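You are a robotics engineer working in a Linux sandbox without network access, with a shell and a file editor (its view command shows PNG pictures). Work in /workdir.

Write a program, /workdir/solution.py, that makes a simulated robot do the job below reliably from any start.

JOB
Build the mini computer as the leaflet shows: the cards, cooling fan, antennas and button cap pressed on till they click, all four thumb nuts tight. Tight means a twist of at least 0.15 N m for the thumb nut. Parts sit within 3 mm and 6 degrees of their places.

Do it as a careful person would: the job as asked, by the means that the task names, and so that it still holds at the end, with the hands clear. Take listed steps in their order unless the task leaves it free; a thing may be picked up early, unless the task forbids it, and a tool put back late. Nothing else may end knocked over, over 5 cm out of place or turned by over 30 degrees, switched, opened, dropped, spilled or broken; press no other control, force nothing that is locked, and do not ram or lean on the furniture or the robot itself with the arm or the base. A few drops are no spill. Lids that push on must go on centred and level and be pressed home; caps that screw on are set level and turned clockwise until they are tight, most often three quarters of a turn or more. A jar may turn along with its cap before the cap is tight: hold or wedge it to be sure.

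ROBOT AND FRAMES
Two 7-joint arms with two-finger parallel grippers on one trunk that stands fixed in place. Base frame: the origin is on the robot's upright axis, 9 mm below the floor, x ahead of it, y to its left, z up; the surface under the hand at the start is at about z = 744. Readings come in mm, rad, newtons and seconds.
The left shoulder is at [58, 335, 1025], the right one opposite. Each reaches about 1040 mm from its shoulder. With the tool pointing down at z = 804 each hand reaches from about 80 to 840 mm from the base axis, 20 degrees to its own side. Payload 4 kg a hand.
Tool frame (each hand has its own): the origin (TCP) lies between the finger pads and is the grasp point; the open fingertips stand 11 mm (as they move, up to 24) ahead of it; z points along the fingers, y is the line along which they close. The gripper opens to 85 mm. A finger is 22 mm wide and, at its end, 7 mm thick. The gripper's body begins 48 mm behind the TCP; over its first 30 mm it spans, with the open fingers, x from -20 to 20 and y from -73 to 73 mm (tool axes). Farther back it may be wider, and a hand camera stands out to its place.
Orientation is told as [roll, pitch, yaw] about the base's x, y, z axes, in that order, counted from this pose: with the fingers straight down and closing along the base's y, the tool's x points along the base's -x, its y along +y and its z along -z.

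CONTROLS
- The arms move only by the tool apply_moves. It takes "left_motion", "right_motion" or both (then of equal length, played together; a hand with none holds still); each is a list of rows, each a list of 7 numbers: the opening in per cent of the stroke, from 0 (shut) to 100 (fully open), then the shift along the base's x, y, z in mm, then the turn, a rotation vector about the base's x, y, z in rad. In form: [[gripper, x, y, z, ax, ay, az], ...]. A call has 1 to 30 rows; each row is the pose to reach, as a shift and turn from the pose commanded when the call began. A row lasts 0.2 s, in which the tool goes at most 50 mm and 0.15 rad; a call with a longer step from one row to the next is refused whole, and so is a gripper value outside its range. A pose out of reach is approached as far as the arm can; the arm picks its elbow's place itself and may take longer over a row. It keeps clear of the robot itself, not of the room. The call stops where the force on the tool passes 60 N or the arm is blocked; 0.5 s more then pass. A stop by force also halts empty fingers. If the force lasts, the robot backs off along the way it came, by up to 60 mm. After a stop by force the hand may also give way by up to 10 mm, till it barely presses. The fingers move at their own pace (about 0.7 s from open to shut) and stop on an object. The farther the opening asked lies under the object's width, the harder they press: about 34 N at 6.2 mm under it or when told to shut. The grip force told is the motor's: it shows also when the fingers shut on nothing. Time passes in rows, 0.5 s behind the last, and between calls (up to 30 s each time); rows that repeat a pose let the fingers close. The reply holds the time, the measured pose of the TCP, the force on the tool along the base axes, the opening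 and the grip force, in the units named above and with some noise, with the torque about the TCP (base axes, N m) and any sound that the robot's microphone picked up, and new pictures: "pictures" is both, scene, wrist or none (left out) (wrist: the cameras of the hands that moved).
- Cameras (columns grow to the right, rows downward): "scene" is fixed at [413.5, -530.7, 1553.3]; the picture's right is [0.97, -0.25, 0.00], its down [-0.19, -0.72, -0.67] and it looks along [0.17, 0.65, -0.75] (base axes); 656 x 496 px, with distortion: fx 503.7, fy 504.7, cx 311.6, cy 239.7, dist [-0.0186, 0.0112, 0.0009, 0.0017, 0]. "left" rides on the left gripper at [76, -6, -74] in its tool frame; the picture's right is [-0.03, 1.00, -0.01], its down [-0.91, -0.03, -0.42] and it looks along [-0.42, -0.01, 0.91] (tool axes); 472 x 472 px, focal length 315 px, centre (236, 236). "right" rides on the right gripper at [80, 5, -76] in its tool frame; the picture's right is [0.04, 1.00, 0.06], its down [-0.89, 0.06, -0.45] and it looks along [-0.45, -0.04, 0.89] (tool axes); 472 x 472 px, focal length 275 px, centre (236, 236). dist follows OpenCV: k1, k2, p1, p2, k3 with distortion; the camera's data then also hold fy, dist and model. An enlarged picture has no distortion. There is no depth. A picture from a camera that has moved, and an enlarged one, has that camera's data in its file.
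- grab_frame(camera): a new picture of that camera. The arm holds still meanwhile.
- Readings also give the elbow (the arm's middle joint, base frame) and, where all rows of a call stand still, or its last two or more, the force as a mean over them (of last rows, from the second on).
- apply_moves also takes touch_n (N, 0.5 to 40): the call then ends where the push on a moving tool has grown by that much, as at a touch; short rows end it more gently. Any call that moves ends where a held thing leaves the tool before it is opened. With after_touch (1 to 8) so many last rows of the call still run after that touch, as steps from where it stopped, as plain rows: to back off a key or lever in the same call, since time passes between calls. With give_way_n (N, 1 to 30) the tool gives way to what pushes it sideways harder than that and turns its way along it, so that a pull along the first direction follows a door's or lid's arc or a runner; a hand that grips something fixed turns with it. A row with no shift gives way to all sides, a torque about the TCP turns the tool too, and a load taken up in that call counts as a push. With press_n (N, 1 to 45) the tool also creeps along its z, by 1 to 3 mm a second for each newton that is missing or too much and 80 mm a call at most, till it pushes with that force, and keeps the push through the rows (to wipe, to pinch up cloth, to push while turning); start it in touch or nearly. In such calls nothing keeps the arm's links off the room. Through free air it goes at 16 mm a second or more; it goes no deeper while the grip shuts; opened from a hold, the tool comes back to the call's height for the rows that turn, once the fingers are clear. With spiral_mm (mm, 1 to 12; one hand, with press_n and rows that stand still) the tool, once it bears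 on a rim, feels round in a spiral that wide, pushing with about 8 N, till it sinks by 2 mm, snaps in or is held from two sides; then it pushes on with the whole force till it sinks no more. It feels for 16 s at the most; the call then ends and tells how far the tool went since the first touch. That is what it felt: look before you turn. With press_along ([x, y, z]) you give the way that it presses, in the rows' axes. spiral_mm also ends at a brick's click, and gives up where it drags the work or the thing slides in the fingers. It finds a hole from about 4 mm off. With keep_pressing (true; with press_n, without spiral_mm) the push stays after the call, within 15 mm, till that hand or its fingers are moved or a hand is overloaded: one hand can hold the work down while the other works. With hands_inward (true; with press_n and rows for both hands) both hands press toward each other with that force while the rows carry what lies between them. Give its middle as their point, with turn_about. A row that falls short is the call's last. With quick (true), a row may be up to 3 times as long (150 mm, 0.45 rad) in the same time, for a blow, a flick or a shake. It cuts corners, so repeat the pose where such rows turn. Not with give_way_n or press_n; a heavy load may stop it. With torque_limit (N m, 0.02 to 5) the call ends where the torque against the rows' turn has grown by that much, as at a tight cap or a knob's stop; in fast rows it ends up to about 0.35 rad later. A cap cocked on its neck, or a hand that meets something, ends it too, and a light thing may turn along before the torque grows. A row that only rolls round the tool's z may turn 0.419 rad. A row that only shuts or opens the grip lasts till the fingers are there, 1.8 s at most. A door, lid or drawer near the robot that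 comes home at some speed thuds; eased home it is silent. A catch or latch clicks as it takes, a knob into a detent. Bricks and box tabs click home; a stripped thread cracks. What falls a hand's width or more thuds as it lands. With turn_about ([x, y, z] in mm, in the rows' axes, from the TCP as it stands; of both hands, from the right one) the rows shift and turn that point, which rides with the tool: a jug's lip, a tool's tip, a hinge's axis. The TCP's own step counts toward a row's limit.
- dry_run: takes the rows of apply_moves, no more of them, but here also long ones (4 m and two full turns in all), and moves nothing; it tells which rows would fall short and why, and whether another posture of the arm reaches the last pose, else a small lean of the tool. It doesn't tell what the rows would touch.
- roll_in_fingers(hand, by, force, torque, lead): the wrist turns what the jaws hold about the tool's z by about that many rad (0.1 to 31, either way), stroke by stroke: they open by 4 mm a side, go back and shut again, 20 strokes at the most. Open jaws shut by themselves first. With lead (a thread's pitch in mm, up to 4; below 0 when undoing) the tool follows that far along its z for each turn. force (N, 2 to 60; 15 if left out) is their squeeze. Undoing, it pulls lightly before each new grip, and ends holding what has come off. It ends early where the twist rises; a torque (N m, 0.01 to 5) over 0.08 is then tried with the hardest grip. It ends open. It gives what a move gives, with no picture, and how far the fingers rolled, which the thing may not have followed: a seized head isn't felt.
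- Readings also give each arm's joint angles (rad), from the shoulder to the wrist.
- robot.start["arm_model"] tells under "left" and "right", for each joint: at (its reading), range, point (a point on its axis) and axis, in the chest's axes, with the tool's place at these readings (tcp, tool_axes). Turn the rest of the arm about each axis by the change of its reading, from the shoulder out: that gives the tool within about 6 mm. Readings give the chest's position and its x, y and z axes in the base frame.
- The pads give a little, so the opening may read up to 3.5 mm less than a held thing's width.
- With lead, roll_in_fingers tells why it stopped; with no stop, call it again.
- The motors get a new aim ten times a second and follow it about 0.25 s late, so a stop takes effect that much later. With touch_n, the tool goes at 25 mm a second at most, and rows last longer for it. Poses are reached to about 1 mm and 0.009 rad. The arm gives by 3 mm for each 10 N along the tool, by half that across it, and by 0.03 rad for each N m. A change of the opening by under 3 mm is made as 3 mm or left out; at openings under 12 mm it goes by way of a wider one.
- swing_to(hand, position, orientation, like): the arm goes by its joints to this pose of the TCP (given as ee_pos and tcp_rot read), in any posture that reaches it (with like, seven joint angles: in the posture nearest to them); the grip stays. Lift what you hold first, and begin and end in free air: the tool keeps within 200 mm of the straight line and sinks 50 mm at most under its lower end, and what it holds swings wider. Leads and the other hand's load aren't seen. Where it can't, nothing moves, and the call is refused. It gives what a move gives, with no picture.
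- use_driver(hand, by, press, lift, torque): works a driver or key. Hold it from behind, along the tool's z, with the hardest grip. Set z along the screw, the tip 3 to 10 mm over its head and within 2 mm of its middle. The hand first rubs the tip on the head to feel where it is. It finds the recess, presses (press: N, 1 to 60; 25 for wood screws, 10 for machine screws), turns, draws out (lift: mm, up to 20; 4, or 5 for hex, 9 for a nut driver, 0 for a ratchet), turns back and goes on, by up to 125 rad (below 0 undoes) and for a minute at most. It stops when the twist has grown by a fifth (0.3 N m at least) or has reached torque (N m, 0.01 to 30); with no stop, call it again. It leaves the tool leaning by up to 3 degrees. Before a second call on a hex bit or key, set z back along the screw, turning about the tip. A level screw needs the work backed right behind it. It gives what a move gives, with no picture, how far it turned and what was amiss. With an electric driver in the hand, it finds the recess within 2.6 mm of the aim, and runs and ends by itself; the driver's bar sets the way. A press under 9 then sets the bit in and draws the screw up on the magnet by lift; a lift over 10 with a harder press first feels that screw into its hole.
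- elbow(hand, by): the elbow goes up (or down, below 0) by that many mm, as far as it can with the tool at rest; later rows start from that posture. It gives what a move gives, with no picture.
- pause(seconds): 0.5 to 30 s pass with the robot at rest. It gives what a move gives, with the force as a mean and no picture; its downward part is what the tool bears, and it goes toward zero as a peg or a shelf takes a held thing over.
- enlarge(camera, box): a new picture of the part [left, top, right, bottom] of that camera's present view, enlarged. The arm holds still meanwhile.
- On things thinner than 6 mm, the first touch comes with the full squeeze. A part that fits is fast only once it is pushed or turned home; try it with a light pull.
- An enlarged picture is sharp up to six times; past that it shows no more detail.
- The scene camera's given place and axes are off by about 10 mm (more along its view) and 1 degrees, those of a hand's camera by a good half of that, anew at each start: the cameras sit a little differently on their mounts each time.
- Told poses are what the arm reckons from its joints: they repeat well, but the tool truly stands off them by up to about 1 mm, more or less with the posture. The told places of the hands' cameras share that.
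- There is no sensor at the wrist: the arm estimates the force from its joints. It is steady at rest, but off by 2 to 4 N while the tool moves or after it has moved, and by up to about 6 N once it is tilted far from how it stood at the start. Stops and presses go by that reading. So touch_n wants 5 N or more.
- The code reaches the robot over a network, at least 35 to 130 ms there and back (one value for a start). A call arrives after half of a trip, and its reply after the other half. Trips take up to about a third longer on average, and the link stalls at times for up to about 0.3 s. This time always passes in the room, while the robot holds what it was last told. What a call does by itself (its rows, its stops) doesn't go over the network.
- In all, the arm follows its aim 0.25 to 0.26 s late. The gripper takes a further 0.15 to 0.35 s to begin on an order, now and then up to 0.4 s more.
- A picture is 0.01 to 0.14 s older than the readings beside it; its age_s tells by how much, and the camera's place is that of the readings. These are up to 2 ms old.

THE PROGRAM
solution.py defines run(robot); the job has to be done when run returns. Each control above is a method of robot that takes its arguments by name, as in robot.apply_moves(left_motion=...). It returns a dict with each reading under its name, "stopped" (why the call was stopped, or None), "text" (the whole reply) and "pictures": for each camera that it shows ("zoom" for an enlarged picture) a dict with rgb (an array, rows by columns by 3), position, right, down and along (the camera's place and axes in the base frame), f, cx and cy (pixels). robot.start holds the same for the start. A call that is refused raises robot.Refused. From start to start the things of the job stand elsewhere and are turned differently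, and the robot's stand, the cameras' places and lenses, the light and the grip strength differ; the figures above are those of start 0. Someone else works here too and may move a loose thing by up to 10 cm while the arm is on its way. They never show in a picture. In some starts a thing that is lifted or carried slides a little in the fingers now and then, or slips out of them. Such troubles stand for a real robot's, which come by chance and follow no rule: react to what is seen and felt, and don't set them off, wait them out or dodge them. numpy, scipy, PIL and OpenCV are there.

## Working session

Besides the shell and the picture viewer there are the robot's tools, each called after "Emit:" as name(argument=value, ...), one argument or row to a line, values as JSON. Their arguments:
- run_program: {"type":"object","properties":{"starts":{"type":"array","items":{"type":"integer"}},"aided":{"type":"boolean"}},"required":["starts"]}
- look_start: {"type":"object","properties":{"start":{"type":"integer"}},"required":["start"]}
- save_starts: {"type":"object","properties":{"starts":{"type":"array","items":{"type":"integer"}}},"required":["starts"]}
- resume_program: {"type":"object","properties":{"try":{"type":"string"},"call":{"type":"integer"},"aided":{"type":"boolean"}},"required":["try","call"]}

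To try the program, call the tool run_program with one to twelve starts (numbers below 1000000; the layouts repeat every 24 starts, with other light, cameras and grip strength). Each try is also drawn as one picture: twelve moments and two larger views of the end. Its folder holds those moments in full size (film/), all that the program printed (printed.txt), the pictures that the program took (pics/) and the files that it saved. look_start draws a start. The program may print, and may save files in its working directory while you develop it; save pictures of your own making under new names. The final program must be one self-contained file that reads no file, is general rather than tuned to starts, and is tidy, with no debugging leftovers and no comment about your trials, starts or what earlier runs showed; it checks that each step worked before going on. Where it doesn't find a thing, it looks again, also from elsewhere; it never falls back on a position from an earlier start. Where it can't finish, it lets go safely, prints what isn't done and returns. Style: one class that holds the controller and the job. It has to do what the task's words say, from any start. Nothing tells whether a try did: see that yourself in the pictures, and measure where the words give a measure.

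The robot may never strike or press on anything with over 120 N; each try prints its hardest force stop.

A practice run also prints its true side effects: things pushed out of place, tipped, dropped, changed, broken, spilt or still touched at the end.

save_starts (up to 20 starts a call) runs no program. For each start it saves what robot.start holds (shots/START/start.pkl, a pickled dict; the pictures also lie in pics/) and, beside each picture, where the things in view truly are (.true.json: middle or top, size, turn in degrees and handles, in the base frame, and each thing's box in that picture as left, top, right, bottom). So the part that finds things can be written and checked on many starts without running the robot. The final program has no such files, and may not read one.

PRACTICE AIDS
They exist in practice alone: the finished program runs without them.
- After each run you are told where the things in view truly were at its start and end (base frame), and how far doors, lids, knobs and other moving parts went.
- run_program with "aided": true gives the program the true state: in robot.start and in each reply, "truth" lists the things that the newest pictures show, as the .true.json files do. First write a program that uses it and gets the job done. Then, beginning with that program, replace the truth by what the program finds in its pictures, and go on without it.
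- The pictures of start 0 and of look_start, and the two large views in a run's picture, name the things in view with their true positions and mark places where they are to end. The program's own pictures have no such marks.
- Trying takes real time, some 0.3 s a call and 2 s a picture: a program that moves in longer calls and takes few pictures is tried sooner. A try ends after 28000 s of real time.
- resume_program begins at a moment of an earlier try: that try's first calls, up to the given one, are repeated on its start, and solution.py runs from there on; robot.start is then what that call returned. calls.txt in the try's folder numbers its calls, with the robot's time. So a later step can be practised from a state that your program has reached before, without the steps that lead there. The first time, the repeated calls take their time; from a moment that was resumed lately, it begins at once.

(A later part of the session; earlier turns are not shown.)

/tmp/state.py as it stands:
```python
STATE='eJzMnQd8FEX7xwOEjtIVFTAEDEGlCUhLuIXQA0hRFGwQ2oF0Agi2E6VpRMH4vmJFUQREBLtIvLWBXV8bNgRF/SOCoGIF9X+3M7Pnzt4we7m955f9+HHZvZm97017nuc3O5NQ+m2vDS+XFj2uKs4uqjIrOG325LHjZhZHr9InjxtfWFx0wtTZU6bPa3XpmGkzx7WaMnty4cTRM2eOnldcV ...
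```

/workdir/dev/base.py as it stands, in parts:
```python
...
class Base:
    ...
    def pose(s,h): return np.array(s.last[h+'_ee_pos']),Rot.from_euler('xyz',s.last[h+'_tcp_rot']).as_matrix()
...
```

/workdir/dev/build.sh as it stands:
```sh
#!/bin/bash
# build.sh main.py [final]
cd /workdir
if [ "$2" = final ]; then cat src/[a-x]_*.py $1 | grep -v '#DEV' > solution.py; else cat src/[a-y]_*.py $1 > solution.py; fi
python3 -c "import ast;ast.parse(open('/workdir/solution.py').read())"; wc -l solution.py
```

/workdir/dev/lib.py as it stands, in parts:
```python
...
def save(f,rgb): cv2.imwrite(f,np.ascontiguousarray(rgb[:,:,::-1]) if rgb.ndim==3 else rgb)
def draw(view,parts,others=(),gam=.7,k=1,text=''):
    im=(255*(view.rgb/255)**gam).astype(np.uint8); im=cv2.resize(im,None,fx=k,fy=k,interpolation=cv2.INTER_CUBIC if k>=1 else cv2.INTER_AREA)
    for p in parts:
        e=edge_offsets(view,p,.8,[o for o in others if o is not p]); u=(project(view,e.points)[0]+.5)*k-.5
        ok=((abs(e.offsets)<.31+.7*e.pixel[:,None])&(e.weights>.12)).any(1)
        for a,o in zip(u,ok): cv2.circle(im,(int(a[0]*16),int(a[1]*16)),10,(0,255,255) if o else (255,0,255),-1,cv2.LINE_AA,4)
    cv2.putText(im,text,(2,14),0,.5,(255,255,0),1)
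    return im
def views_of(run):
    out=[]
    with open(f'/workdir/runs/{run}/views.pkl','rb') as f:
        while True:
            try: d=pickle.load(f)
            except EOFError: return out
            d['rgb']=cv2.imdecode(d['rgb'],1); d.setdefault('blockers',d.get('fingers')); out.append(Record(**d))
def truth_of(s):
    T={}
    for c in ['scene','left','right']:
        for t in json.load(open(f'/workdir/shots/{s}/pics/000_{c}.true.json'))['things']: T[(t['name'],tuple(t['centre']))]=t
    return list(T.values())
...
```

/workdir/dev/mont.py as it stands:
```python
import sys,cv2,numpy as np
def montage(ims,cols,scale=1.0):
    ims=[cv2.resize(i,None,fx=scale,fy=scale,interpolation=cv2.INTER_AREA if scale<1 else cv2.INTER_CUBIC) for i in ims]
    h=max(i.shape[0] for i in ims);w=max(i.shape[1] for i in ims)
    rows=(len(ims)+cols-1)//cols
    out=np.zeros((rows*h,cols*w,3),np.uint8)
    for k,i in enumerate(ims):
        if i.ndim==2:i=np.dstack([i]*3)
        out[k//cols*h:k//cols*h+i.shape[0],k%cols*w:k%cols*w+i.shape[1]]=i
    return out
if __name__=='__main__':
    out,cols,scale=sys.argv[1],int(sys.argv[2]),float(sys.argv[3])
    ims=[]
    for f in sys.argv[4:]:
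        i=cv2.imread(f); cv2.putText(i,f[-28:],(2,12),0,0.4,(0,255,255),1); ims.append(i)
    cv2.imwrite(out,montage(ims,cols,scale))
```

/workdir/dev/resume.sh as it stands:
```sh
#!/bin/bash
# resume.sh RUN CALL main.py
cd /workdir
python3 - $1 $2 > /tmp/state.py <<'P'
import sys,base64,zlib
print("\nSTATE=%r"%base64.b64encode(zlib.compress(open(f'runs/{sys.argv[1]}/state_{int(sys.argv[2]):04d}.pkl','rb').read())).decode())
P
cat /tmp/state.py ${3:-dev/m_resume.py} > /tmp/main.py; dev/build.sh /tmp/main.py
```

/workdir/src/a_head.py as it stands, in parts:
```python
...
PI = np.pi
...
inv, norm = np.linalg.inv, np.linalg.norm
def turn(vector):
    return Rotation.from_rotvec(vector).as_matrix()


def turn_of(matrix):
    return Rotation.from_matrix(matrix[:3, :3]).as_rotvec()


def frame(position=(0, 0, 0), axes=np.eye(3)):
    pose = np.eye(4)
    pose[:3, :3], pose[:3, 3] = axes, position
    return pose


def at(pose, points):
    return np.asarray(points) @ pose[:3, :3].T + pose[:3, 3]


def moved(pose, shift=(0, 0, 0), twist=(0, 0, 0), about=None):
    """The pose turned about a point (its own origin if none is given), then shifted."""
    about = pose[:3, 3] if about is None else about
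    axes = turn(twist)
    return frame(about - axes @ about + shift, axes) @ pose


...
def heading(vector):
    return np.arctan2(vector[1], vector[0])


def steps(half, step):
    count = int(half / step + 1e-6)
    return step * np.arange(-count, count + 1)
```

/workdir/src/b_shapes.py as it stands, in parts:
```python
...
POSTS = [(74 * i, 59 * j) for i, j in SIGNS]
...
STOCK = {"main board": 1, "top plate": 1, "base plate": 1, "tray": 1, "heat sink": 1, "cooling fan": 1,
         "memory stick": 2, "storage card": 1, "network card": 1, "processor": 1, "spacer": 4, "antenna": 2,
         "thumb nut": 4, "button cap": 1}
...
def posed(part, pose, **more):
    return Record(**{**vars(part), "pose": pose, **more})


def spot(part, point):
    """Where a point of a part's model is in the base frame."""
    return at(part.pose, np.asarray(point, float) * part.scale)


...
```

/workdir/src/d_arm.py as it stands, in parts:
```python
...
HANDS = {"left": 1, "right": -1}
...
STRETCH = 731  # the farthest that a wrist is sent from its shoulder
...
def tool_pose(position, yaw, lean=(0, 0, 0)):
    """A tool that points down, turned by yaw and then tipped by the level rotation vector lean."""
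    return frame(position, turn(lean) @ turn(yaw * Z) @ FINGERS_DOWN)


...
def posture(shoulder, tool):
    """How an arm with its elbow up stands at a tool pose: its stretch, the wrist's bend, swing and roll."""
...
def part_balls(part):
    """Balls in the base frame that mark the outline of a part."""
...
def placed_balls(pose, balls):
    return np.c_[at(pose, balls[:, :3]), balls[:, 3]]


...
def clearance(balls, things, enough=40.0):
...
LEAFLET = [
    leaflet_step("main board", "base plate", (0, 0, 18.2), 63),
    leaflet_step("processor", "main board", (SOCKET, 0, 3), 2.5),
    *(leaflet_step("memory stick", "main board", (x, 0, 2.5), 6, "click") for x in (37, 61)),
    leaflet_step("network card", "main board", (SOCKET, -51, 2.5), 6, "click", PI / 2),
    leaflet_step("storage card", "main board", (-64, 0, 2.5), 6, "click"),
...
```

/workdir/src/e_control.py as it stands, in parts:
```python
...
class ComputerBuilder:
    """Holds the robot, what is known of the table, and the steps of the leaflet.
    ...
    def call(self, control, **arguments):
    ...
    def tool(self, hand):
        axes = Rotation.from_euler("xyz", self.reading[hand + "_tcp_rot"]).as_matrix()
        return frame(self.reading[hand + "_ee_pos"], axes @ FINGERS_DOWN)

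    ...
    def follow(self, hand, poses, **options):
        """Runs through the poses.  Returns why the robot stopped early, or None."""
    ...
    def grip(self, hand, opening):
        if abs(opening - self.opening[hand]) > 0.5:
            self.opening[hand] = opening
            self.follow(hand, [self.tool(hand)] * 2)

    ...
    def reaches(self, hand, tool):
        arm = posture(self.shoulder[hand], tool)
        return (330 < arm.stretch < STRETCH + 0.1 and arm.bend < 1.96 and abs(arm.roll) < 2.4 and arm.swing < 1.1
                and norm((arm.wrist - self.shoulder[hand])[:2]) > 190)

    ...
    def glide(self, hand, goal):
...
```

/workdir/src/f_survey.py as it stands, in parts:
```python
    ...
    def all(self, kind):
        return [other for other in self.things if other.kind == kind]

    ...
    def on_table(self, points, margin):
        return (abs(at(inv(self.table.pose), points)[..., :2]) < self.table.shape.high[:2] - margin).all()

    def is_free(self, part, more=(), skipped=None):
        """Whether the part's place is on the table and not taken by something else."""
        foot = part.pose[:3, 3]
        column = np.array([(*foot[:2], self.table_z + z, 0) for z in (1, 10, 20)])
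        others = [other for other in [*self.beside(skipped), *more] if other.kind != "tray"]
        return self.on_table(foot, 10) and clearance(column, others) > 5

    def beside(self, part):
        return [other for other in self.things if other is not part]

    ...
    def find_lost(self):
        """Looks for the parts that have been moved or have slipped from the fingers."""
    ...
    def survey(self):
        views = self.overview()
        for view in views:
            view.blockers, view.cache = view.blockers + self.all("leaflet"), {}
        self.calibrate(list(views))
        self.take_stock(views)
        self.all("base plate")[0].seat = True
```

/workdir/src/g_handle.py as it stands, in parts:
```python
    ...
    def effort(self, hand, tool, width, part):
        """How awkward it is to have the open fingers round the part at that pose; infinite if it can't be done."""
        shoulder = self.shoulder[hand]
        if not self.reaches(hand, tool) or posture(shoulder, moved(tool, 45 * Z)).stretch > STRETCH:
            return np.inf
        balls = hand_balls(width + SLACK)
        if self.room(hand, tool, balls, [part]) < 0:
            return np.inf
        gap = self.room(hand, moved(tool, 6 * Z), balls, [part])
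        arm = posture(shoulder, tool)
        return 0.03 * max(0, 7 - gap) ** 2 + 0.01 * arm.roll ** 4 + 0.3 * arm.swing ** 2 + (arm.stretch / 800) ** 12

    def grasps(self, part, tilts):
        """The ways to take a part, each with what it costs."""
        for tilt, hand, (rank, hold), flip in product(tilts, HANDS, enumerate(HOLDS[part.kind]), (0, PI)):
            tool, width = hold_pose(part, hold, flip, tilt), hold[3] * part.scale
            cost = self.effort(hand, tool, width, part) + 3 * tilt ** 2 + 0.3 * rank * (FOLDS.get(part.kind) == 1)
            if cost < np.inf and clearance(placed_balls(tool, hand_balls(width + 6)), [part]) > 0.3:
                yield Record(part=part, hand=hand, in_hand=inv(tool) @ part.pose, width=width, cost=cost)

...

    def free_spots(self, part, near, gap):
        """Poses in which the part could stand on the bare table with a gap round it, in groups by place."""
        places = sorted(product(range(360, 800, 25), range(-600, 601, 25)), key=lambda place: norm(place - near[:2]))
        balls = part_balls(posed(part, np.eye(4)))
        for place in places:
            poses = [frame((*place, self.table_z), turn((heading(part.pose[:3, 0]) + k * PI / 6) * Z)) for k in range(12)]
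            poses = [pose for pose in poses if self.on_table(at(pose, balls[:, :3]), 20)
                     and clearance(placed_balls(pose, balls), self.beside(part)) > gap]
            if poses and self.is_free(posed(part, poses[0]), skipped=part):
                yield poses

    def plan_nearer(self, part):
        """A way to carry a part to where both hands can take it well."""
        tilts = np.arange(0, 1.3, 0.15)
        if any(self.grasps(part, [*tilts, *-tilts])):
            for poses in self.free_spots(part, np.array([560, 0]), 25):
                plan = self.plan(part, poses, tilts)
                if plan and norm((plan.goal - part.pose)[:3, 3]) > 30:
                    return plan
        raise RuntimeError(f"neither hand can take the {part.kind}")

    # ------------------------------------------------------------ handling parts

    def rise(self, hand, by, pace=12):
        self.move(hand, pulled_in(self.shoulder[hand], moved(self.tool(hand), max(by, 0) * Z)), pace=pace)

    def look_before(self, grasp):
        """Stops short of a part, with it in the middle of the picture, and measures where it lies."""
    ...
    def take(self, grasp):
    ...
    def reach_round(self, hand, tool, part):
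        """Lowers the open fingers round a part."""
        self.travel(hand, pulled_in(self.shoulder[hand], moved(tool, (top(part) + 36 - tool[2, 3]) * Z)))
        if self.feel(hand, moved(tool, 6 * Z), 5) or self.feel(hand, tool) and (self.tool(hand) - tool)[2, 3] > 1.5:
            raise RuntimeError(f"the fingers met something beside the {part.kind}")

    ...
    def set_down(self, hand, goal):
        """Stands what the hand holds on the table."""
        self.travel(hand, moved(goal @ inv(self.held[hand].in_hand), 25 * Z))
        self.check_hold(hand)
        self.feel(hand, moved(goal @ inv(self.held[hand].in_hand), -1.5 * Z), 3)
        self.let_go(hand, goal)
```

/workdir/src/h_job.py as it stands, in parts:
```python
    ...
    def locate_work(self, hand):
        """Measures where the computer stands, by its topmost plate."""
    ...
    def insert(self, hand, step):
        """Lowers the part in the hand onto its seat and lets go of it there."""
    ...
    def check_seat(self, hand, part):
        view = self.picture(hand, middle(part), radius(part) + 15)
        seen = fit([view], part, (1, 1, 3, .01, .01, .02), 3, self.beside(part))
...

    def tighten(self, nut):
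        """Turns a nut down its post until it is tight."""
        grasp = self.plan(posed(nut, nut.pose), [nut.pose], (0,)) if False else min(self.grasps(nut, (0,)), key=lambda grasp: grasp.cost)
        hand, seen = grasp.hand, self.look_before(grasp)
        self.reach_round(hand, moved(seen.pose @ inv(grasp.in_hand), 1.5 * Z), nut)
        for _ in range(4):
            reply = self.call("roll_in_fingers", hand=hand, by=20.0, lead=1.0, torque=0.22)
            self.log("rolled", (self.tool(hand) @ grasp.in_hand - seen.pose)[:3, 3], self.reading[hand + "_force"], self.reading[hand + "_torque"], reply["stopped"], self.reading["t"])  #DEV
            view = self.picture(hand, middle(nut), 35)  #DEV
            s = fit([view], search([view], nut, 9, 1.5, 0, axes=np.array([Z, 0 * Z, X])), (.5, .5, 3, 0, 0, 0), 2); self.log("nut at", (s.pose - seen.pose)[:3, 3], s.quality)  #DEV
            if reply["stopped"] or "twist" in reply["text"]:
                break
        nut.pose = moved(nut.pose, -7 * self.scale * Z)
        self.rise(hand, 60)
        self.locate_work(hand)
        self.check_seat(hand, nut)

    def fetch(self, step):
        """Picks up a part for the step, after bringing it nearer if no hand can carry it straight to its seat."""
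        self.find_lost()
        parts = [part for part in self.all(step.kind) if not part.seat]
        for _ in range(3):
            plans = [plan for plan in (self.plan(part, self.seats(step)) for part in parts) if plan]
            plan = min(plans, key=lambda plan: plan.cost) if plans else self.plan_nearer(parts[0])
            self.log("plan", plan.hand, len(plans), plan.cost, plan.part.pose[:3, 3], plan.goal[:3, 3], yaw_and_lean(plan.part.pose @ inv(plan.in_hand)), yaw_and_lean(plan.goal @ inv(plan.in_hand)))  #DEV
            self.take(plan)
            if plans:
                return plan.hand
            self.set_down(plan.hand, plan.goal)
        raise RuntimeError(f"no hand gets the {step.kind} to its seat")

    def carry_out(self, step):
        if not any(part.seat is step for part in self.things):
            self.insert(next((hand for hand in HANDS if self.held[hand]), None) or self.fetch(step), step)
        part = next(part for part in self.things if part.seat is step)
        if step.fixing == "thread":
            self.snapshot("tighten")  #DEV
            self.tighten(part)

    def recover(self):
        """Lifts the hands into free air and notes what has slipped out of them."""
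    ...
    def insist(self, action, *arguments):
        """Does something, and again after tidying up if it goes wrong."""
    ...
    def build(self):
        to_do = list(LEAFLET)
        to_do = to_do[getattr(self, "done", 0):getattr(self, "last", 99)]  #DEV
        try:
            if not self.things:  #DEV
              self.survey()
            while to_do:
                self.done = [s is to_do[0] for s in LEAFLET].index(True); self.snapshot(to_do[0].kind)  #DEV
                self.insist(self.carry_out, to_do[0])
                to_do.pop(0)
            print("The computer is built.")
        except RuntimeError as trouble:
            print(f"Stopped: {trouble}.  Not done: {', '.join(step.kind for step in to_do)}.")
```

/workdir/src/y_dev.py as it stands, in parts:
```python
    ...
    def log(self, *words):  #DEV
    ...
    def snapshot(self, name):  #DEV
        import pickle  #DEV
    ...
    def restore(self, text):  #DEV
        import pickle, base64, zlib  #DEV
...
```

View /workdir/runs/013_start0/film.png

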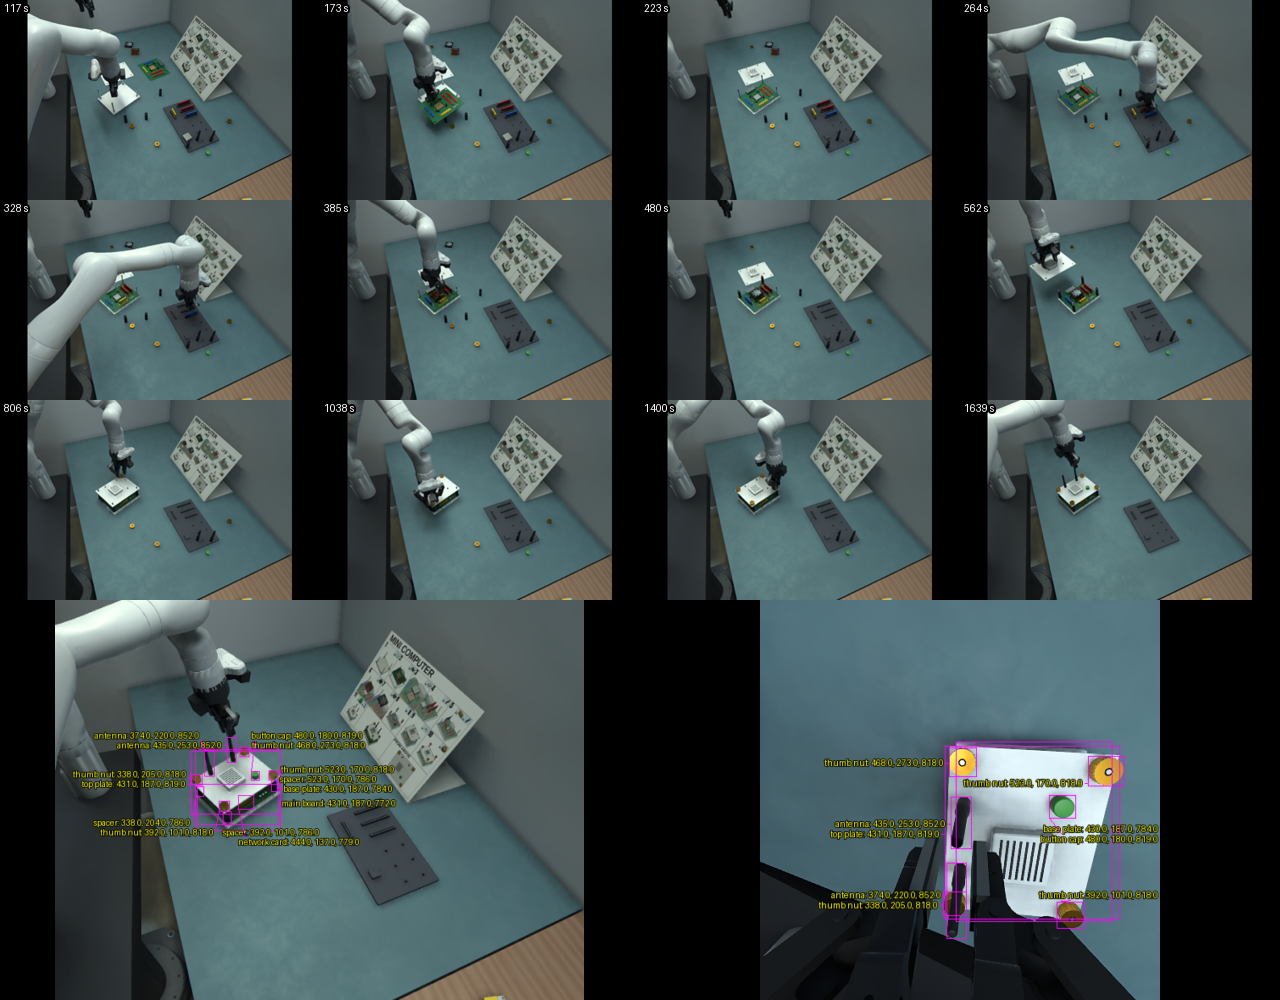

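```bash
cd /workdir/dev; python3 - <<'E'
from lib import *
V=views_of('011_start0')
import glob
print(glob.glob('/workdir/runs/00[1-7]*')[:20]); print(os.listdir('/workdir/view')[:40])
save('/workdir/view/a.png',montage([draw(V[i],[],gam=1.3,text=str(i)) for i in (8,9,10,11,12,13)],3,1))
E
cat /workdir/shots/0/pics/000_scene.true.json | head -c 700; wc -l /workdir/runs/013_start0/calls.txt
```

```text
['/workdir/runs/006_start11', '/workdir/runs/006_start2', '/workdir/runs/006_start5', '/workdir/runs/006_start9', '/workdir/runs/006_start12', '/workdir/runs/003_start0', '/workdir/runs/006_start7', '/workdir/runs/006_start3', '/workdir/runs/006_start1', '/workdir/runs/006_start10', '/workdir/runs/007_start0', '/workdir/runs/006_start4', '/workdir/runs/006_start8', '/workdir/runs/004_start0', '/workdir/runs/006_start6']
['a.png', 'b.png']
{"time_s": 0.0, "things": [{"name": "base plate", "centre": [429.0, 185.0, 784.0], "size": [171.0, 141.0, 81.0], "yaw": -151.0, "tilt": 0, "foot_top_z": [744.0, 824.0], "box": [173, 210, 279, 286]}, {"name": "main board", "centre": [664.0, 364.0, 754.0], "size": [163.0, 133.0, 20.0], "yaw": -76.0, "tilt": 0, "foot_top_z": [744.0, 764.0], "box": [277, 144, 354, 201]}, {"name": "processor", "centre": [683.0, -127.0, 762.0], "size": [34.0, 34.0, 5.0], "yaw": 105.0, "tilt": 0, "foot_top_z": [760.0, 765.0], "box": [383, 328, 410, 351]}, {"name": "top plate", "centre": [440.0, 385.0, 753.0], "size": [171.0, 141.0, 19.0], "yaw": 13.0, "tilt": 0, "foot_top_z": [744.0, 763.0], "box": [174, 164, 264, 514 /workdir/runs/013_start0/calls.txt
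```

View /workdir/view/a.png

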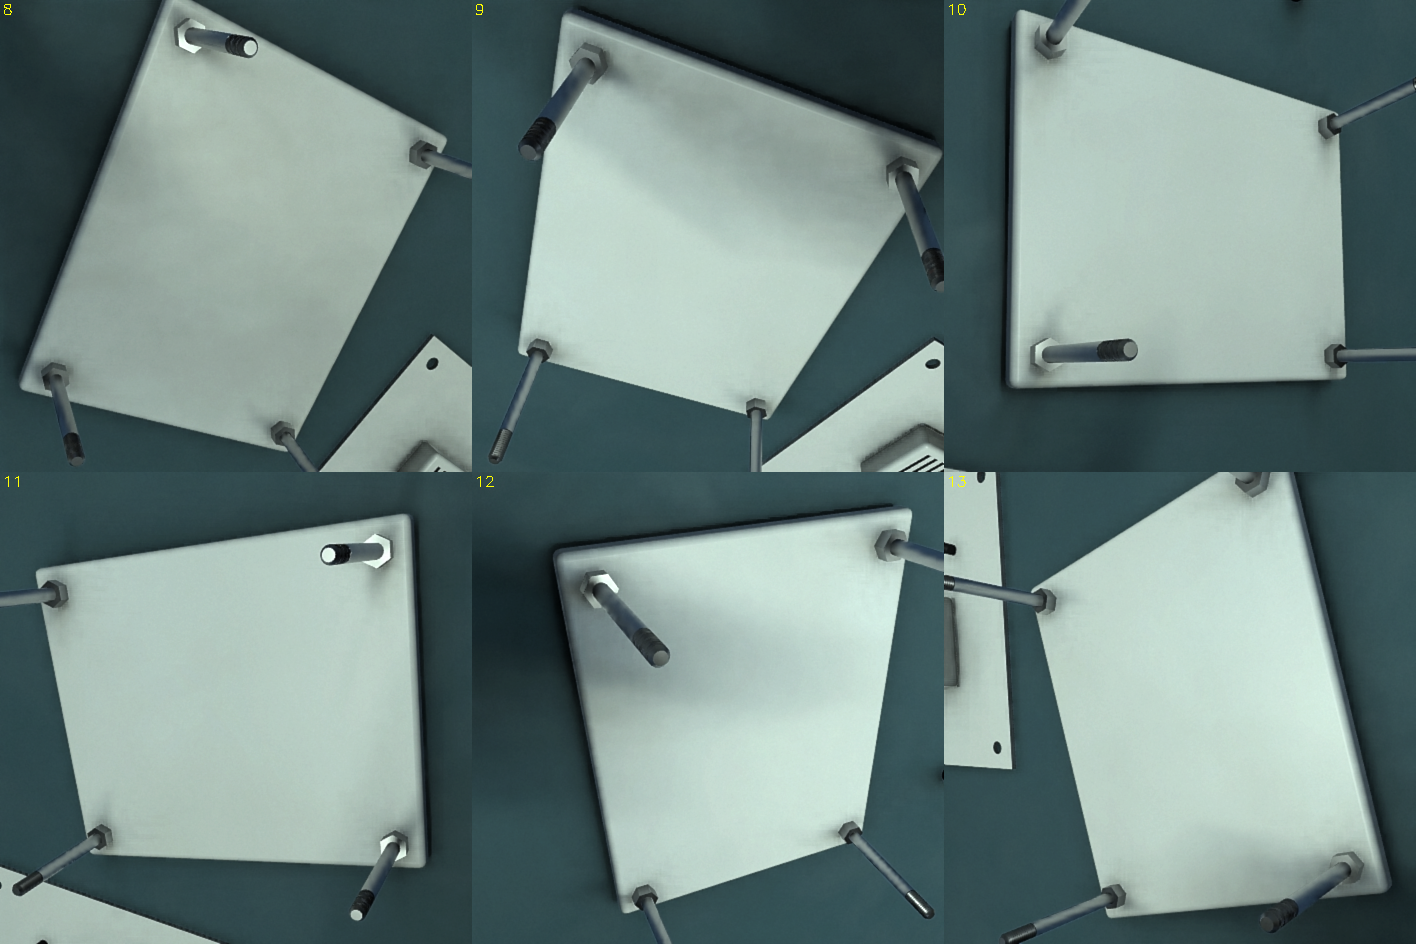

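```bash
cd /workdir/dev; python3 - <<'E'
from lib import *
from collections import Counter
for s in sorted(int(d) for d in os.listdir('/workdir/shots')):
    T=truth_of(s);c=Counter(t['name'] for t in T)
    g=lambda n:[(int(t['centre'][0]),int(t['centre'][1]),int(t['yaw'])) for t in T if t['name']==n]
    print(s,len(T),g('base plate'),g('main board'),g('memory stick')[:1],g('heat sink'),[k for k,n in STOCK.items() if c[k]<n and k!='tray'], [k for k in c if k not in STOCK])
E
```

```text
0 16 [(429, 185, -151)] [(664, 364, -76)] [(735, 52, -82)] [] ['heat sink', 'cooling fan', 'antenna', 'thumb nut', 'button cap'] []
1 16 [(578, -164, 83)] [(521, 57, -116)] [(702, -332, -87)] [(1015, 65, 107)] ['antenna', 'thumb nut', 'button cap'] []
2 16 [(543, -14, 90)] [(720, 214, -95)] [(757, -227, -109)] [(686, 354, -44)] ['antenna', 'thumb nut', 'button cap'] []
3 16 [(686, 83, 86)] [(483, 261, -149)] [(709, -129, -76)] [(780, 484, 53)] ['antenna', 'thumb nut', 'button cap'] []
4 16 [(573, 159, 178)] [(815, 324, 86)] [(656, -49, -74)] [(581, 353, 80)] ['antenna', 'thumb nut', 'button cap'] []
5 16 [(634, -45, -85)] [(809, 206, -1)] [(754, -254, -99)] [(714, 394, 143)] ['antenna', 'thumb nut', 'button cap'] []
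6 16 [(649, 14, -83)] [(639, 404, 86)] [(727, -155, -73)] [(947, 349, -70)] ['antenna', 'thumb nut', 'button cap'] []
7 16 [(470, 228, -55)] [(907, 324, 155)] [(737, -39, 95)] [(650, 594, -93)] ['antenna', 'thumb nut', 'button cap'] []
8 16 [(694, 4, 163)] [(896, 322, 97)] [(752, -139, -90)] [(715, 413, -125)] ['antenna', 'thumb nut', 'button cap'] []
9 16 [(605, -54, -73)] [(369, 98, -4)] [(727, -151, -78)] [(636, 225, 134)] ['antenna', 'thumb nut', 'button cap'] []
10 16 [(613, -71, 18)] [(401, 46, -42)] [(698, -215, -102)] [(719, 273, 150)] ['antenna', 'thumb nut', 'button cap'] []
11 16 [(442, 0, 98)] [(758, 267, -167)] [(701, -72, -89)] [(567, 487, 35)] ['antenna', 'thumb nut', 'button cap'] []
12 16 [(644, -13, -166)] [(462, 260, 23)] [(723, -154, -100)] [(429, 34, -91)] ['cooling fan', 'antenna', 'thumb nut', 'button cap'] []
13 16 [(581, -137, 153)] [(875, 35, -81)] [(738, -350, -98)] [(673, 274, -76)] ['antenna', 'thumb nut', 'button cap'] []
14 16 [(632, 125, 32)] [(365, 200, -177)] [(705, -116, -81)] [(567, 563, -90)] ['antenna', 'thumb nut', 'button cap'] []
15 16 [(532, -148, -21)] [(834, 130, 75)] [(691, -306, -104)] [(515, 348, -46)] ['antenna', 'thumb nut', 'button cap'] []
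16 16 [(464, 11, -29)] [(612, 268, -93)] [(707, -199, -89)] [(732, 410, -120)] ['antenna', 'thumb nut', 'button cap'] []
17 16 [(651, -1, -165)] [(514, 171, 7)] [(776, -182, -104)] [(667, 162, -92)] ['antenna', 'thumb nut', 'button cap'] []
18 16 [(498, 68, 164)] [(875, 337, -17)] [(753, -140, -101)] [(546, 476, 142)] ['antenna', 'thumb nut', 'button cap'] []
19 16 [(432, 51, -49)] [(772, 332, -89)] [(667, -87, -93)] [(596, 110, -91)] ['antenna', 'thumb nut', 'button cap'] []
20 16 [(544, 11, -177)] [(504, 315, -169)] [(804, -102, -97)] [(676, 216, -9)] ['antenna', 'thumb nut', 'button cap'] []
21 16 [(702, -68, -25)] [(778, 105, -39)] [(767, -249, -113)] [(522, 343, -62)] ['antenna', 'thumb nut', 'button cap'] []
22 16 [(605, 17, -99)] [(354, 173, 21)] [(645, -210, -89)] [(456, 17, 89)] ['antenna', 'thumb nut', 'button cap'] []
23 16 [(671, 28, -96)] [(975, 233, 170)] [(740, -193, -105)] [(505, 145, -110)] ['antenna', 'thumb nut', 'button cap'] []
24 16 [(429, 185, -151)] [(664, 364, -76)] [(735, 52, -82)] [(591, 548, -105)] ['antenna', 'thumb nut', 'button cap'] []
25 16 [(578, -164, 83)] [(521, 57, -116)] [(702, -332, -87)] [(1015, 65, 107)] ['antenna', 'thumb nut', 'button cap'] []
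48 16 [(429, 185, -151)] [(664, 364, -76)] [(735, 52, -82)] [(591, 548, -105)] ['antenna', 'thumb nut', 'button cap'] []
49 16 [(578, -164, 83)] [(521, 57, -116)] [(702, -332, -87)] [(1015, 65, 107)] ['antenna', 'thumb nut', 'button cap'] []
1000 16 [(464, 11, -29)] [(612, 268, -93)] [(707, -199, -89)] [(732, 410, -120)] ['antenna', 'thumb nut', 'button cap'] []
1001 16 [(651, -1, -165)] [(514, 171, 7)] [(776, -182, -104)] [(667, 162, -92)] ['antenna', 'thumb nut', 'button cap'] []
```

```bash
cd /workdir && cat > dev/sub.py <<'E'
def sub(f,a,b,n=1):
    f='/workdir/src/'+f; s=open(f).read(); assert a in s,(f,a); open(f,'w').write(s.replace(a,b,n))
def swap(f,start,end,new):
    f='/workdir/src/'+f; s=open(f).read(); a=s.index(start); b=s.index(end,a+1) if end else len(s); open(f,'w').write(s[:a]+new+s[b:])
E
cd dev && python3 - <<'E'
from sub import *
sub('g_handle.py','''        shoulder = self.shoulder[hand]
        if not self.reaches(hand, tool) or posture(shoulder, moved(tool, 45 * Z)).stretch > STRETCH:''','''        shoulder, approach = self.shoulder[hand], max(30, *(14 + s.entry * (s.kind == part.kind) for s in LEAFLET))
        if not self.reaches(hand, tool) or posture(shoulder, moved(tool, approach * Z)).stretch > STRETCH:''')
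swap('g_handle.py','    def free_spots','    # ------------------------------------------------------------ handling','''    def free_spots(self, part, near, gap):
        """Poses in which the part could stand on the bare table with a gap round it, place by place from a point on."""
        balls, yaw = part_balls(posed(part, np.eye(4))), heading(part.pose[:3, 0])
        for shift in sorted(product(steps(300, 20), repeat=2), key=norm):
            poses = [frame((*(near[:2] + shift), self.table_z), turn((yaw + angle) * Z))
                     for angle in sorted(steps(PI, PI / 12)[1:], key=abs)]
            if self.is_free(posed(part, poses[0]), skipped=part):
                yield [pose for pose in poses if self.on_table(at(pose, balls[:, :3]), 15)
                       and clearance(placed_balls(pose, balls), self.beside(part), gap) >= gap]

    def plan_nearer(self, part):
        """A way to carry a part to where both hands can take it well."""
        tilts = np.arange(0, 1.3, 0.15)
        if any(self.grasps(part, [*tilts, *-tilts])):
            for poses in filter(None, self.free_spots(part, np.array([560, 0.3 * part.pose[1, 3]]), 22)):
                plan = self.plan(part, poses, tilts)
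                if plan and norm((plan.goal - part.pose)[:3, 3]) > 30:
                    return plan
        raise RuntimeError(f"neither hand can take the {part.kind}")

''')
swap('h_job.py','    def tighten','    def fetch','''    def tighten(self, nut):
        """Turns a nut down its post until it is tight."""
        grasp = min(self.grasps(nut, (0,)), key=lambda grasp: grasp.cost)
        hand, seen = grasp.hand, self.look_before(grasp)
        self.reach_round(hand, moved(seen.pose @ inv(grasp.in_hand), -1 * Z), nut)
        for _ in range(4):
            reply = self.call("roll_in_fingers", hand=hand, by=20.0, lead=1.0, torque=0.25)
            self.log("rolled", (self.tool(hand) @ grasp.in_hand - seen.pose)[:3, 3], [k for k in reply if not k.startswith(("left", "right", "chest"))] if not _ else "")  #DEV
            if reply["stopped"]:
                break
        nut.pose = moved(nut.pose, -7 * self.scale * Z)
        self.rise(hand, 60)
        self.locate_work(hand)
        self.check_seat(hand, nut)

    def is_workable(self, base):
        """Whether a hand can stand upright over each post of the base plate, with room to turn there."""
        points = spot(base, [(*post, 160) for post in POSTS])
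        sweep = np.array([(*point + up * Z, 112) for point in points for up in (20, 90)])
        return clearance(sweep, self.all("leaflet") + self.all("walls")) > 0 and all(
            any(self.reaches(hand, tool_pose(point, PI)) for hand in HANDS) for point in points)

    def place_base(self):
        """The leaflet's first step: the base plate, drawn nearer if its posts are out of reach."""
        self.find_lost()
        hand = self.holder()
        base = self.held[hand] if hand else self.all("base plate")[0]
        if hand or not self.is_workable(base):
            goals = (pose for poses in self.free_spots(base, base.pose[:3, 3], 12) for pose in poses
                     if self.is_workable(posed(base, moved(pose, 5 * X))))
            plan = next(filter(None, (self.plan(base, [goal]) for goal in goals)), None)
            if not plan:
                raise RuntimeError("there is no room for the base plate within reach")
            self.log("base move", (plan.goal - base.pose)[:3, 3], turn_of(plan.goal @ inv(base.pose)), plan.hand, plan.cost)  #DEV
            if not hand:
                self.take(plan)
            self.set_down(hand or plan.hand, plan.goal)
        base.seat = True

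    def holder(self):
        return next((hand for hand in HANDS if self.held[hand]), None)

''')
sub('h_job.py','self.insert(next((hand for hand in HANDS if self.held[hand]), None) or self.fetch(step), step)','self.insert(self.holder() or self.fetch(step), step)')
sub('h_job.py','''              self.survey()
''','''              self.survey()
            if not self.all("base plate")[0].seat:  #DEV
              self.snapshot("base")  #DEV
              self.insist(self.place_base)
''')
sub('h_job.py','''for step in to_do)}.")
''','''for step in to_do)}.")
        self.withdraw()

    def withdraw(self):
        for hand in HANDS:
            try:
                self.glide(hand, self.rest[hand])
            except RuntimeError as trouble:
                print(f"The {hand} hand stays where it is: {trouble}.")
''')
sub('f_survey.py','''        self.all("base plate")[0].seat = True
''','')
E
cd /workdir; cat > dev/m_torque.py <<'E'
def run(robot):
    if robot.start['t']<1: return ComputerBuilder(robot).build()
    b=ComputerBuilder.__new__(ComputerBuilder); b.robot=robot; b.reading=robot.start; b.restore(STATE)
    h='left';b.opening[h]=32
    def note(tag):
        r=b.call('pause',seconds=1.0);T=r['left_torque'];r=b.call('grab_frame',camera=h)
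        t=min((t for t in r['truth'] if t['name']=='thumb nut'),key=lambda t:-t['centre'][2]);p=[t for t in r['truth'] if t['name']=='top plate'][0]
        b.log(tag,T,b.reading['left_tcp_rot'][2],t['yaw'],p['yaw'],p['centre'],[k for k in t if k not in('name','centre','size','yaw','tilt','foot_top_z','box')])
    note('open');b.grip(h,0);note('shut')
    for k in range(10):
        b.follow(h,[moved(b.tool(h),twist=-0.012*Z)]*3);note('cw%d'%k)
    b.grip(h,32);note('open');b.grip(h,0);note('shut')
    for k in range(10):
        b.follow(h,[moved(b.tool(h),twist=0.015*Z)]*3);note('ccw%d'%k)
E
ls runs/013_start0; dev/resume.sh 013_start0 342 dev/m_torque.py
```

```text
calls.txt
film
film.png
log.txt
pics
printed.txt
solution.py
state_0303.pkl
state_0323.pkl
state_0342.pkl
state_0356.pkl
state_0374.pkl
state_0388.pkl
state_0408.pkl
state_0424.pkl
state_0444.pkl
state_0459.pkl
state_0479.pkl
state_0497.pkl
trace.txt
views.pkl
1366 solution.py
```

Emit:
resume_program(
  try="013_start0",
  call=353,
  aided=true,
)

```text
start 0: the program ran to its end; ended at 877 s after 71 calls; force stops 0; side effects: mc nut3 is still touched; picture: runs/014_start0/film.png
truly, at the start (base frame, mm): base plate middle [429.0, 185.0, 784.0], turned -151.0 degrees; main board middle [664.0, 364.0, 754.0], turned -76.0 degrees; processor middle [683.0, -127.0, 762.0], turned 105.0 degrees; top plate middle [440.0, 385.0, 753.0], turned 13.0 degrees; spacer middle [668.0, -169.0, 775.0], turned -129.0 degrees; spacer middle [535.0, 23.0, 767.0], turned 59.0 degrees; spacer middle [643.0, 151.0, 767.0], turned 85.0 degrees; spacer middle [438.0, 33.0, 767.0], turned -153.0 degrees; memory stick middle [735.0, 52.0, 767.0], turned -82.0 degrees; memory stick middle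 [740.0, 16.0, 767.0], turned -82.0 degrees; storage card middle [745.0, -21.0, 767.0], turned -82.0 degrees; network card middle [665.0, 6.0, 767.0], turned 98.0 degrees; thumb nut middle [547.0, -122.0, 750.0], turned 27.0 degrees; thumb nut middle [462.0, -3.0, 750.0], turned 106.0 degrees; thumb nut middle [910.0, -95.0, 750.0], turned -175.0 degrees; antenna middle [778.0, -166.0, 792.0], turned -122.0 degrees
truly, at the end (base frame, mm): base plate middle [429.0, 186.0, 784.0], turned -151.0 degrees; main board middle [430.0, 186.0, 772.0], turned 29.0 degrees; top plate middle [429.0, 186.0, 819.0], turned 29.0 degrees; spacer middle [522.0, 170.0, 787.0], turned -101.0 degrees; spacer middle [336.0, 202.0, 787.0], turned 83.0 degrees; spacer middle [392.0, 99.0, 787.0], turned 78.0 degrees; network card middle [444.0, 135.0, 779.0], turned -151.0 degrees; thumb nut middle [547.0, -122.0, 750.0], turned 27.0 degrees; thumb nut middle [462.0, -3.0, 750.0], turned 106.0 degrees; thumb nut middle [910.0, -95.0, 750.0], turned -175.0 degrees; thumb nut middle [466.0, 272.0, 818.0], turned 10.0 degrees; antenna middle [778.0, -167.0, 792.0], turned -122.0 degrees; antenna middle [722.0, -149.0, 792.0], turned 88.0 degrees; button cap middle [742.0, -216.0, 750.0], turned 57.0 degrees; purple plug middle [512.0, -486.0, 750.0], turned 3.0 degrees; purple patch lead middle [542.0, -560.0, 747.0]
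```

Emit:
run_program(
  starts=[2,3,8,21],
  aided=true,
)

```text
start 2: the program ran to its end; ended at 315 s after 158 calls; force stops 0; side effects: none; picture: runs/015_start2/film.png
truly, at the start (base frame, mm): base plate middle [543.0, -14.0, 773.0], turned 90.0 degrees; main board middle [720.0, 214.0, 744.0], turned -95.0 degrees; processor middle [640.0, -353.0, 752.0], turned -115.0 degrees; heat sink middle [686.0, 354.0, 747.0], turned -44.0 degrees; top plate middle [432.0, 225.0, 744.0], turned 90.0 degrees; spacer middle [734.0, -493.0, 757.0], turned 166.0 degrees; spacer middle [840.0, -384.0, 757.0], turned -69.0 degrees; spacer middle [672.0, -1.0, 757.0], turned -115.0 degrees; spacer middle [503.0, -145.0, 757.0], turned -2.0 degrees; memory stick middle [757.0, -227.0, 757.0], turned -109.0 degrees; memory stick middle [745.0, -261.0, 757.0], turned 71.0 degrees; storage card middle [734.0, -294.0, 757.0], turned -109.0 degrees; network card middle [676.0, -236.0, 757.0], turned -109.0 degrees; cooling fan middle [735.0, -38.0, 741.0], turned 133.0 degrees; thumb nut middle [901.0, 265.0, 741.0], turned 83.0 degrees; thumb nut middle [690.0, -72.0, 741.0], turned 66.0 degrees
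truly, at the end (base frame, mm): base plate middle [543.0, -14.0, 773.0], turned 90.0 degrees; main board middle [543.0, -14.0, 761.0], turned -90.0 degrees; processor middle [544.0, -3.0, 757.0], turned -90.0 degrees; heat sink middle [686.0, 354.0, 747.0], turned -44.0 degrees; top plate middle [432.0, 225.0, 744.0], turned 90.0 degrees; spacer middle [734.0, -493.0, 757.0], turned 166.0 degrees; spacer middle [672.0, -1.0, 757.0], turned -115.0 degrees; spacer middle [503.0, -145.0, 757.0], turned -2.0 degrees; memory stick middle [720.0, -268.0, 749.0], turned -109.0 degrees; memory stick middle [544.0, -49.0, 769.0], turned 90.0 degrees; cooling fan middle [735.0, -38.0, 741.0], turned 133.0 degrees; thumb nut middle [901.0, 265.0, 741.0], turned 83.0 degrees; thumb nut middle [587.0, 257.0, 741.0], turned 81.0 degrees; thumb nut middle [645.0, -110.0, 741.0], turned -168.0 degrees; antenna middle [673.0, -421.0, 781.0], turned -104.0 degrees; button cap middle [549.0, -286.0, 741.0], turned 151.0 degrees
Stopped: neither hand can take the memory stick.  Not done: memory stick, network card, storage card, heat sink, cooling fan, spacer, spacer, spacer, spacer, top plate, thumb nut, thumb nut, thumb nut, thumb nut, button cap, antenna, antenna.

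start 3: the program ran to its end; ended at 320 s after 152 calls; force stops 0; side effects: none; picture: runs/015_start3/film.png
truly, at the start (base frame, mm): base plate middle [686.0, 83.0, 766.0], turned 86.0 degrees; main board middle [483.0, 261.0, 738.0], turned -149.0 degrees; processor middle [680.0, -303.0, 746.0], turned 108.0 degrees; heat sink middle [780.0, 484.0, 741.0], turned 53.0 degrees; top plate middle [850.0, 297.0, 737.0], turned 2.0 degrees; spacer middle [676.0, -207.0, 757.0], turned -66.0 degrees; spacer middle [872.0, -258.0, 750.0], turned 121.0 degrees; spacer middle [546.0, -65.0, 750.0], turned -107.0 degrees; spacer middle [410.0, -138.0, 750.0], turned 100.0 degrees; memory stick middle [709.0, -129.0, 750.0], turned -76.0 degrees; memory stick middle [717.0, -163.0, 750.0], turned -76.0 degrees; storage card middle [725.0, -196.0, 750.0], turned -76.0 degrees; network card middle [647.0, -180.0, 750.0], turned -76.0 degrees; cooling fan middle [558.0, -383.0, 734.0], turned 156.0 degrees; thumb nut middle [436.0, -207.0, 734.0], turned 52.0 degrees; thumb nut middle [670.0, 322.0, 734.0], turned -127.0 degrees
truly, at the end (base frame, mm): base plate middle [644.0, 83.0, 766.0], turned 70.0 degrees; main board middle [644.0, 84.0, 755.0], turned 70.0 degrees; processor middle [843.0, -259.0, 731.0], turned -127.0 degrees; heat sink middle [780.0, 484.0, 741.0], turned 53.0 degrees; top plate middle [850.0, 297.0, 737.0], turned 2.0 degrees; spacer middle [676.0, -207.0, 757.0], turned -66.0 degrees; spacer middle [872.0, -258.0, 750.0], turned 121.0 degrees; spacer middle [546.0, -65.0, 750.0], turned -107.0 degrees; spacer middle [410.0, -138.0, 750.0], turned 100.0 degrees; memory stick middle [709.0, -129.0, 750.0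], turned -76.0 degrees; memory stick middle [717.0, -163.0, 750.0], turned -76.0 degrees; storage card middle [725.0, -196.0, 750.0], turned -76.0 degrees; network card middle [647.0, -180.0, 750.0], turned -76.0 degrees; cooling fan middle [558.0, -383.0, 734.0], turned 156.0 degrees; thumb nut middle [436.0, -207.0, 734.0], turned 52.0 degrees; thumb nut middle [670.0, 322.0, 734.0], turned -127.0 degrees
Stopped: the processor can't be found.  Not done: processor, memory stick, memory stick, network card, storage card, heat sink, cooling fan, spacer, spacer, spacer, spacer, top plate, thumb nut, thumb nut, thumb nut, thumb nut, button cap, antenna, antenna.

start 8: the program ran to its end; ended at 271 s after 129 calls; force stops 0; side effects: none; picture: runs/015_start8/film.png
truly, at the start (base frame, mm): base plate middle [694.0, 4.0, 769.0], turned 163.0 degrees; main board middle [896.0, 322.0, 741.0], turned 97.0 degrees; processor middle [689.0, -296.0, 749.0], turned -91.0 degrees; heat sink middle [715.0, 413.0, 744.0], turned -125.0 degrees; top plate middle [701.0, 239.0, 741.0], turned 73.0 degrees; spacer middle [886.0, -288.0, 753.0], turned 13.0 degrees; spacer middle [705.0, -234.0, 761.0], turned 115.0 degrees; spacer middle [463.0, -279.0, 753.0], turned 174.0 degrees; spacer middle [630.0, -297.0, 753.0], turned -29.0 degrees; memory stick middle [752.0, -139.0, 754.0], turned -90.0 degrees; memory stick middle [752.0, -173.0, 754.0], turned 90.0 degrees; storage card middle [753.0, -208.0, 754.0], turned -90.0 degrees; network card middle [681.0, -173.0, 754.0], turned -90.0 degrees; cooling fan middle [910.0, -355.0, 737.0], turned -67.0 degrees; thumb nut middle [577.0, -155.0, 737.0], turned 159.0 degrees; thumb nut middle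 [544.0, 275.0, 737.0], turned -8.0 degrees
truly, at the end (base frame, mm): base plate middle [647.0, 10.0, 769.0], turned 93.0 degrees; main board middle [717.0, -129.0, 775.0], turned 97.0 degrees; processor middle [714.0, -129.0, 773.0], turned -45.0 degrees; heat sink middle [715.0, 413.0, 744.0], turned -125.0 degrees; top plate middle [701.0, 239.0, 741.0], turned 73.0 degrees; spacer middle [886.0, -288.0, 753.0], turned 13.0 degrees; spacer middle [715.0, -210.0, 745.0], turned -180.0 degrees; spacer middle [463.0, -279.0, 753.0], turned 174.0 degrees; spacer middle [630.0, -297.0, 753.0], turned -29.0 degrees; memory stick middle [753.0, -139.0, 754.0], turned -90.0 degrees; memory stick middle [752.0, -174.0, 754.0], turned 90.0 degrees; storage card middle [753.0, -208.0, 754.0], turned -90.0 degrees; network card middle [681.0, -173.0, 754.0], turned -90.0 degrees; cooling fan middle [910.0, -355.0, 737.0], turned -67.0 degrees; thumb nut middle [577.0, -155.0, 737.0], turned 159.0 degrees; thumb nut middle [866.0, -220.0, 737.0], turned 89.0 degrees
Stopped: neither hand can take the memory stick.  Not done: memory stick, memory stick, network card, storage card, heat sink, cooling fan, spacer, spacer, spacer, spacer, top plate, thumb nut, thumb nut, thumb nut, thumb nut, button cap, antenna, antenna.

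start 21: the program ran to its end; ended at 296 s after 137 calls; force stops 0; side effects: none; picture: runs/015_start21/film.png
truly, at the start (base frame, mm): base plate middle [702.0, -68.0, 779.0], turned -25.0 degrees; main board middle [778.0, 105.0, 750.0], turned -39.0 degrees; processor middle [636.0, -370.0, 758.0], turned 62.0 degrees; heat sink middle [522.0, 343.0, 753.0], turned -62.0 degrees; top plate middle [489.0, 183.0, 750.0], turned 82.0 degrees; spacer middle [576.0, -212.0, 763.0], turned -63.0 degrees; spacer middle [626.0, -228.0, 763.0], turned -141.0 degrees; spacer middle [829.0, -61.0, 763.0], turned 69.0 degrees; spacer middle [515.0, -184.0, 763.0], turned -132.0 degrees; memory stick middle [767.0, -249.0, 763.0], turned -113.0 degrees; memory stick middle [754.0, -282.0, 763.0], turned -113.0 degrees; storage card middle [740.0, -314.0, 763.0], turned -113.0 degrees; network card middle [686.0, -253.0, 763.0], turned -113.0 degrees; cooling fan middle [515.0, -340.0, 747.0], turned 98.0 degrees; thumb nut middle [419.0, -335.0, 747.0], turned 126.0 degrees; thumb nut middle [930.0, 311.0, 747.0], turned 134.0 degrees
truly, at the end (base frame, mm): base plate middle [625.0, -92.0, 779.0], turned -80.0 degrees; main board middle [625.0, -92.0, 767.0], turned -80.0 degrees; processor middle [629.0, -383.0, 756.0], turned 67.0 degrees; heat sink middle [522.0, 343.0, 753.0], turned -62.0 degrees; top plate middle [489.0, 183.0, 750.0], turned 82.0 degrees; spacer middle [576.0, -212.0, 763.0], turned -63.0 degrees; spacer middle [626.0, -228.0, 763.0], turned -141.0 degrees; spacer middle [829.0, -61.0, 763.0], turned 69.0 degrees; spacer middle [515.0, -184.0, 763.0], turned -132.0 degrees; memory stick middle [767.0, -249.0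, 763.0], turned -113.0 degrees; memory stick middle [754.0, -282.0, 763.0], turned -113.0 degrees; storage card middle [740.0, -314.0, 763.0], turned -113.0 degrees; network card middle [686.0, -253.0, 763.0], turned -113.0 degrees; cooling fan middle [515.0, -340.0, 747.0], turned 98.0 degrees; thumb nut middle [419.0, -335.0, 747.0], turned 126.0 degrees; thumb nut middle [930.0, 311.0, 747.0], turned 134.0 degrees
Stopped: the processor can't be found.  Not done: processor, memory stick, memory stick, network card, storage card, heat sink, cooling fan, spacer, spacer, spacer, spacer, top plate, thumb nut, thumb nut, thumb nut, thumb nut, button cap, antenna, antenna.
```

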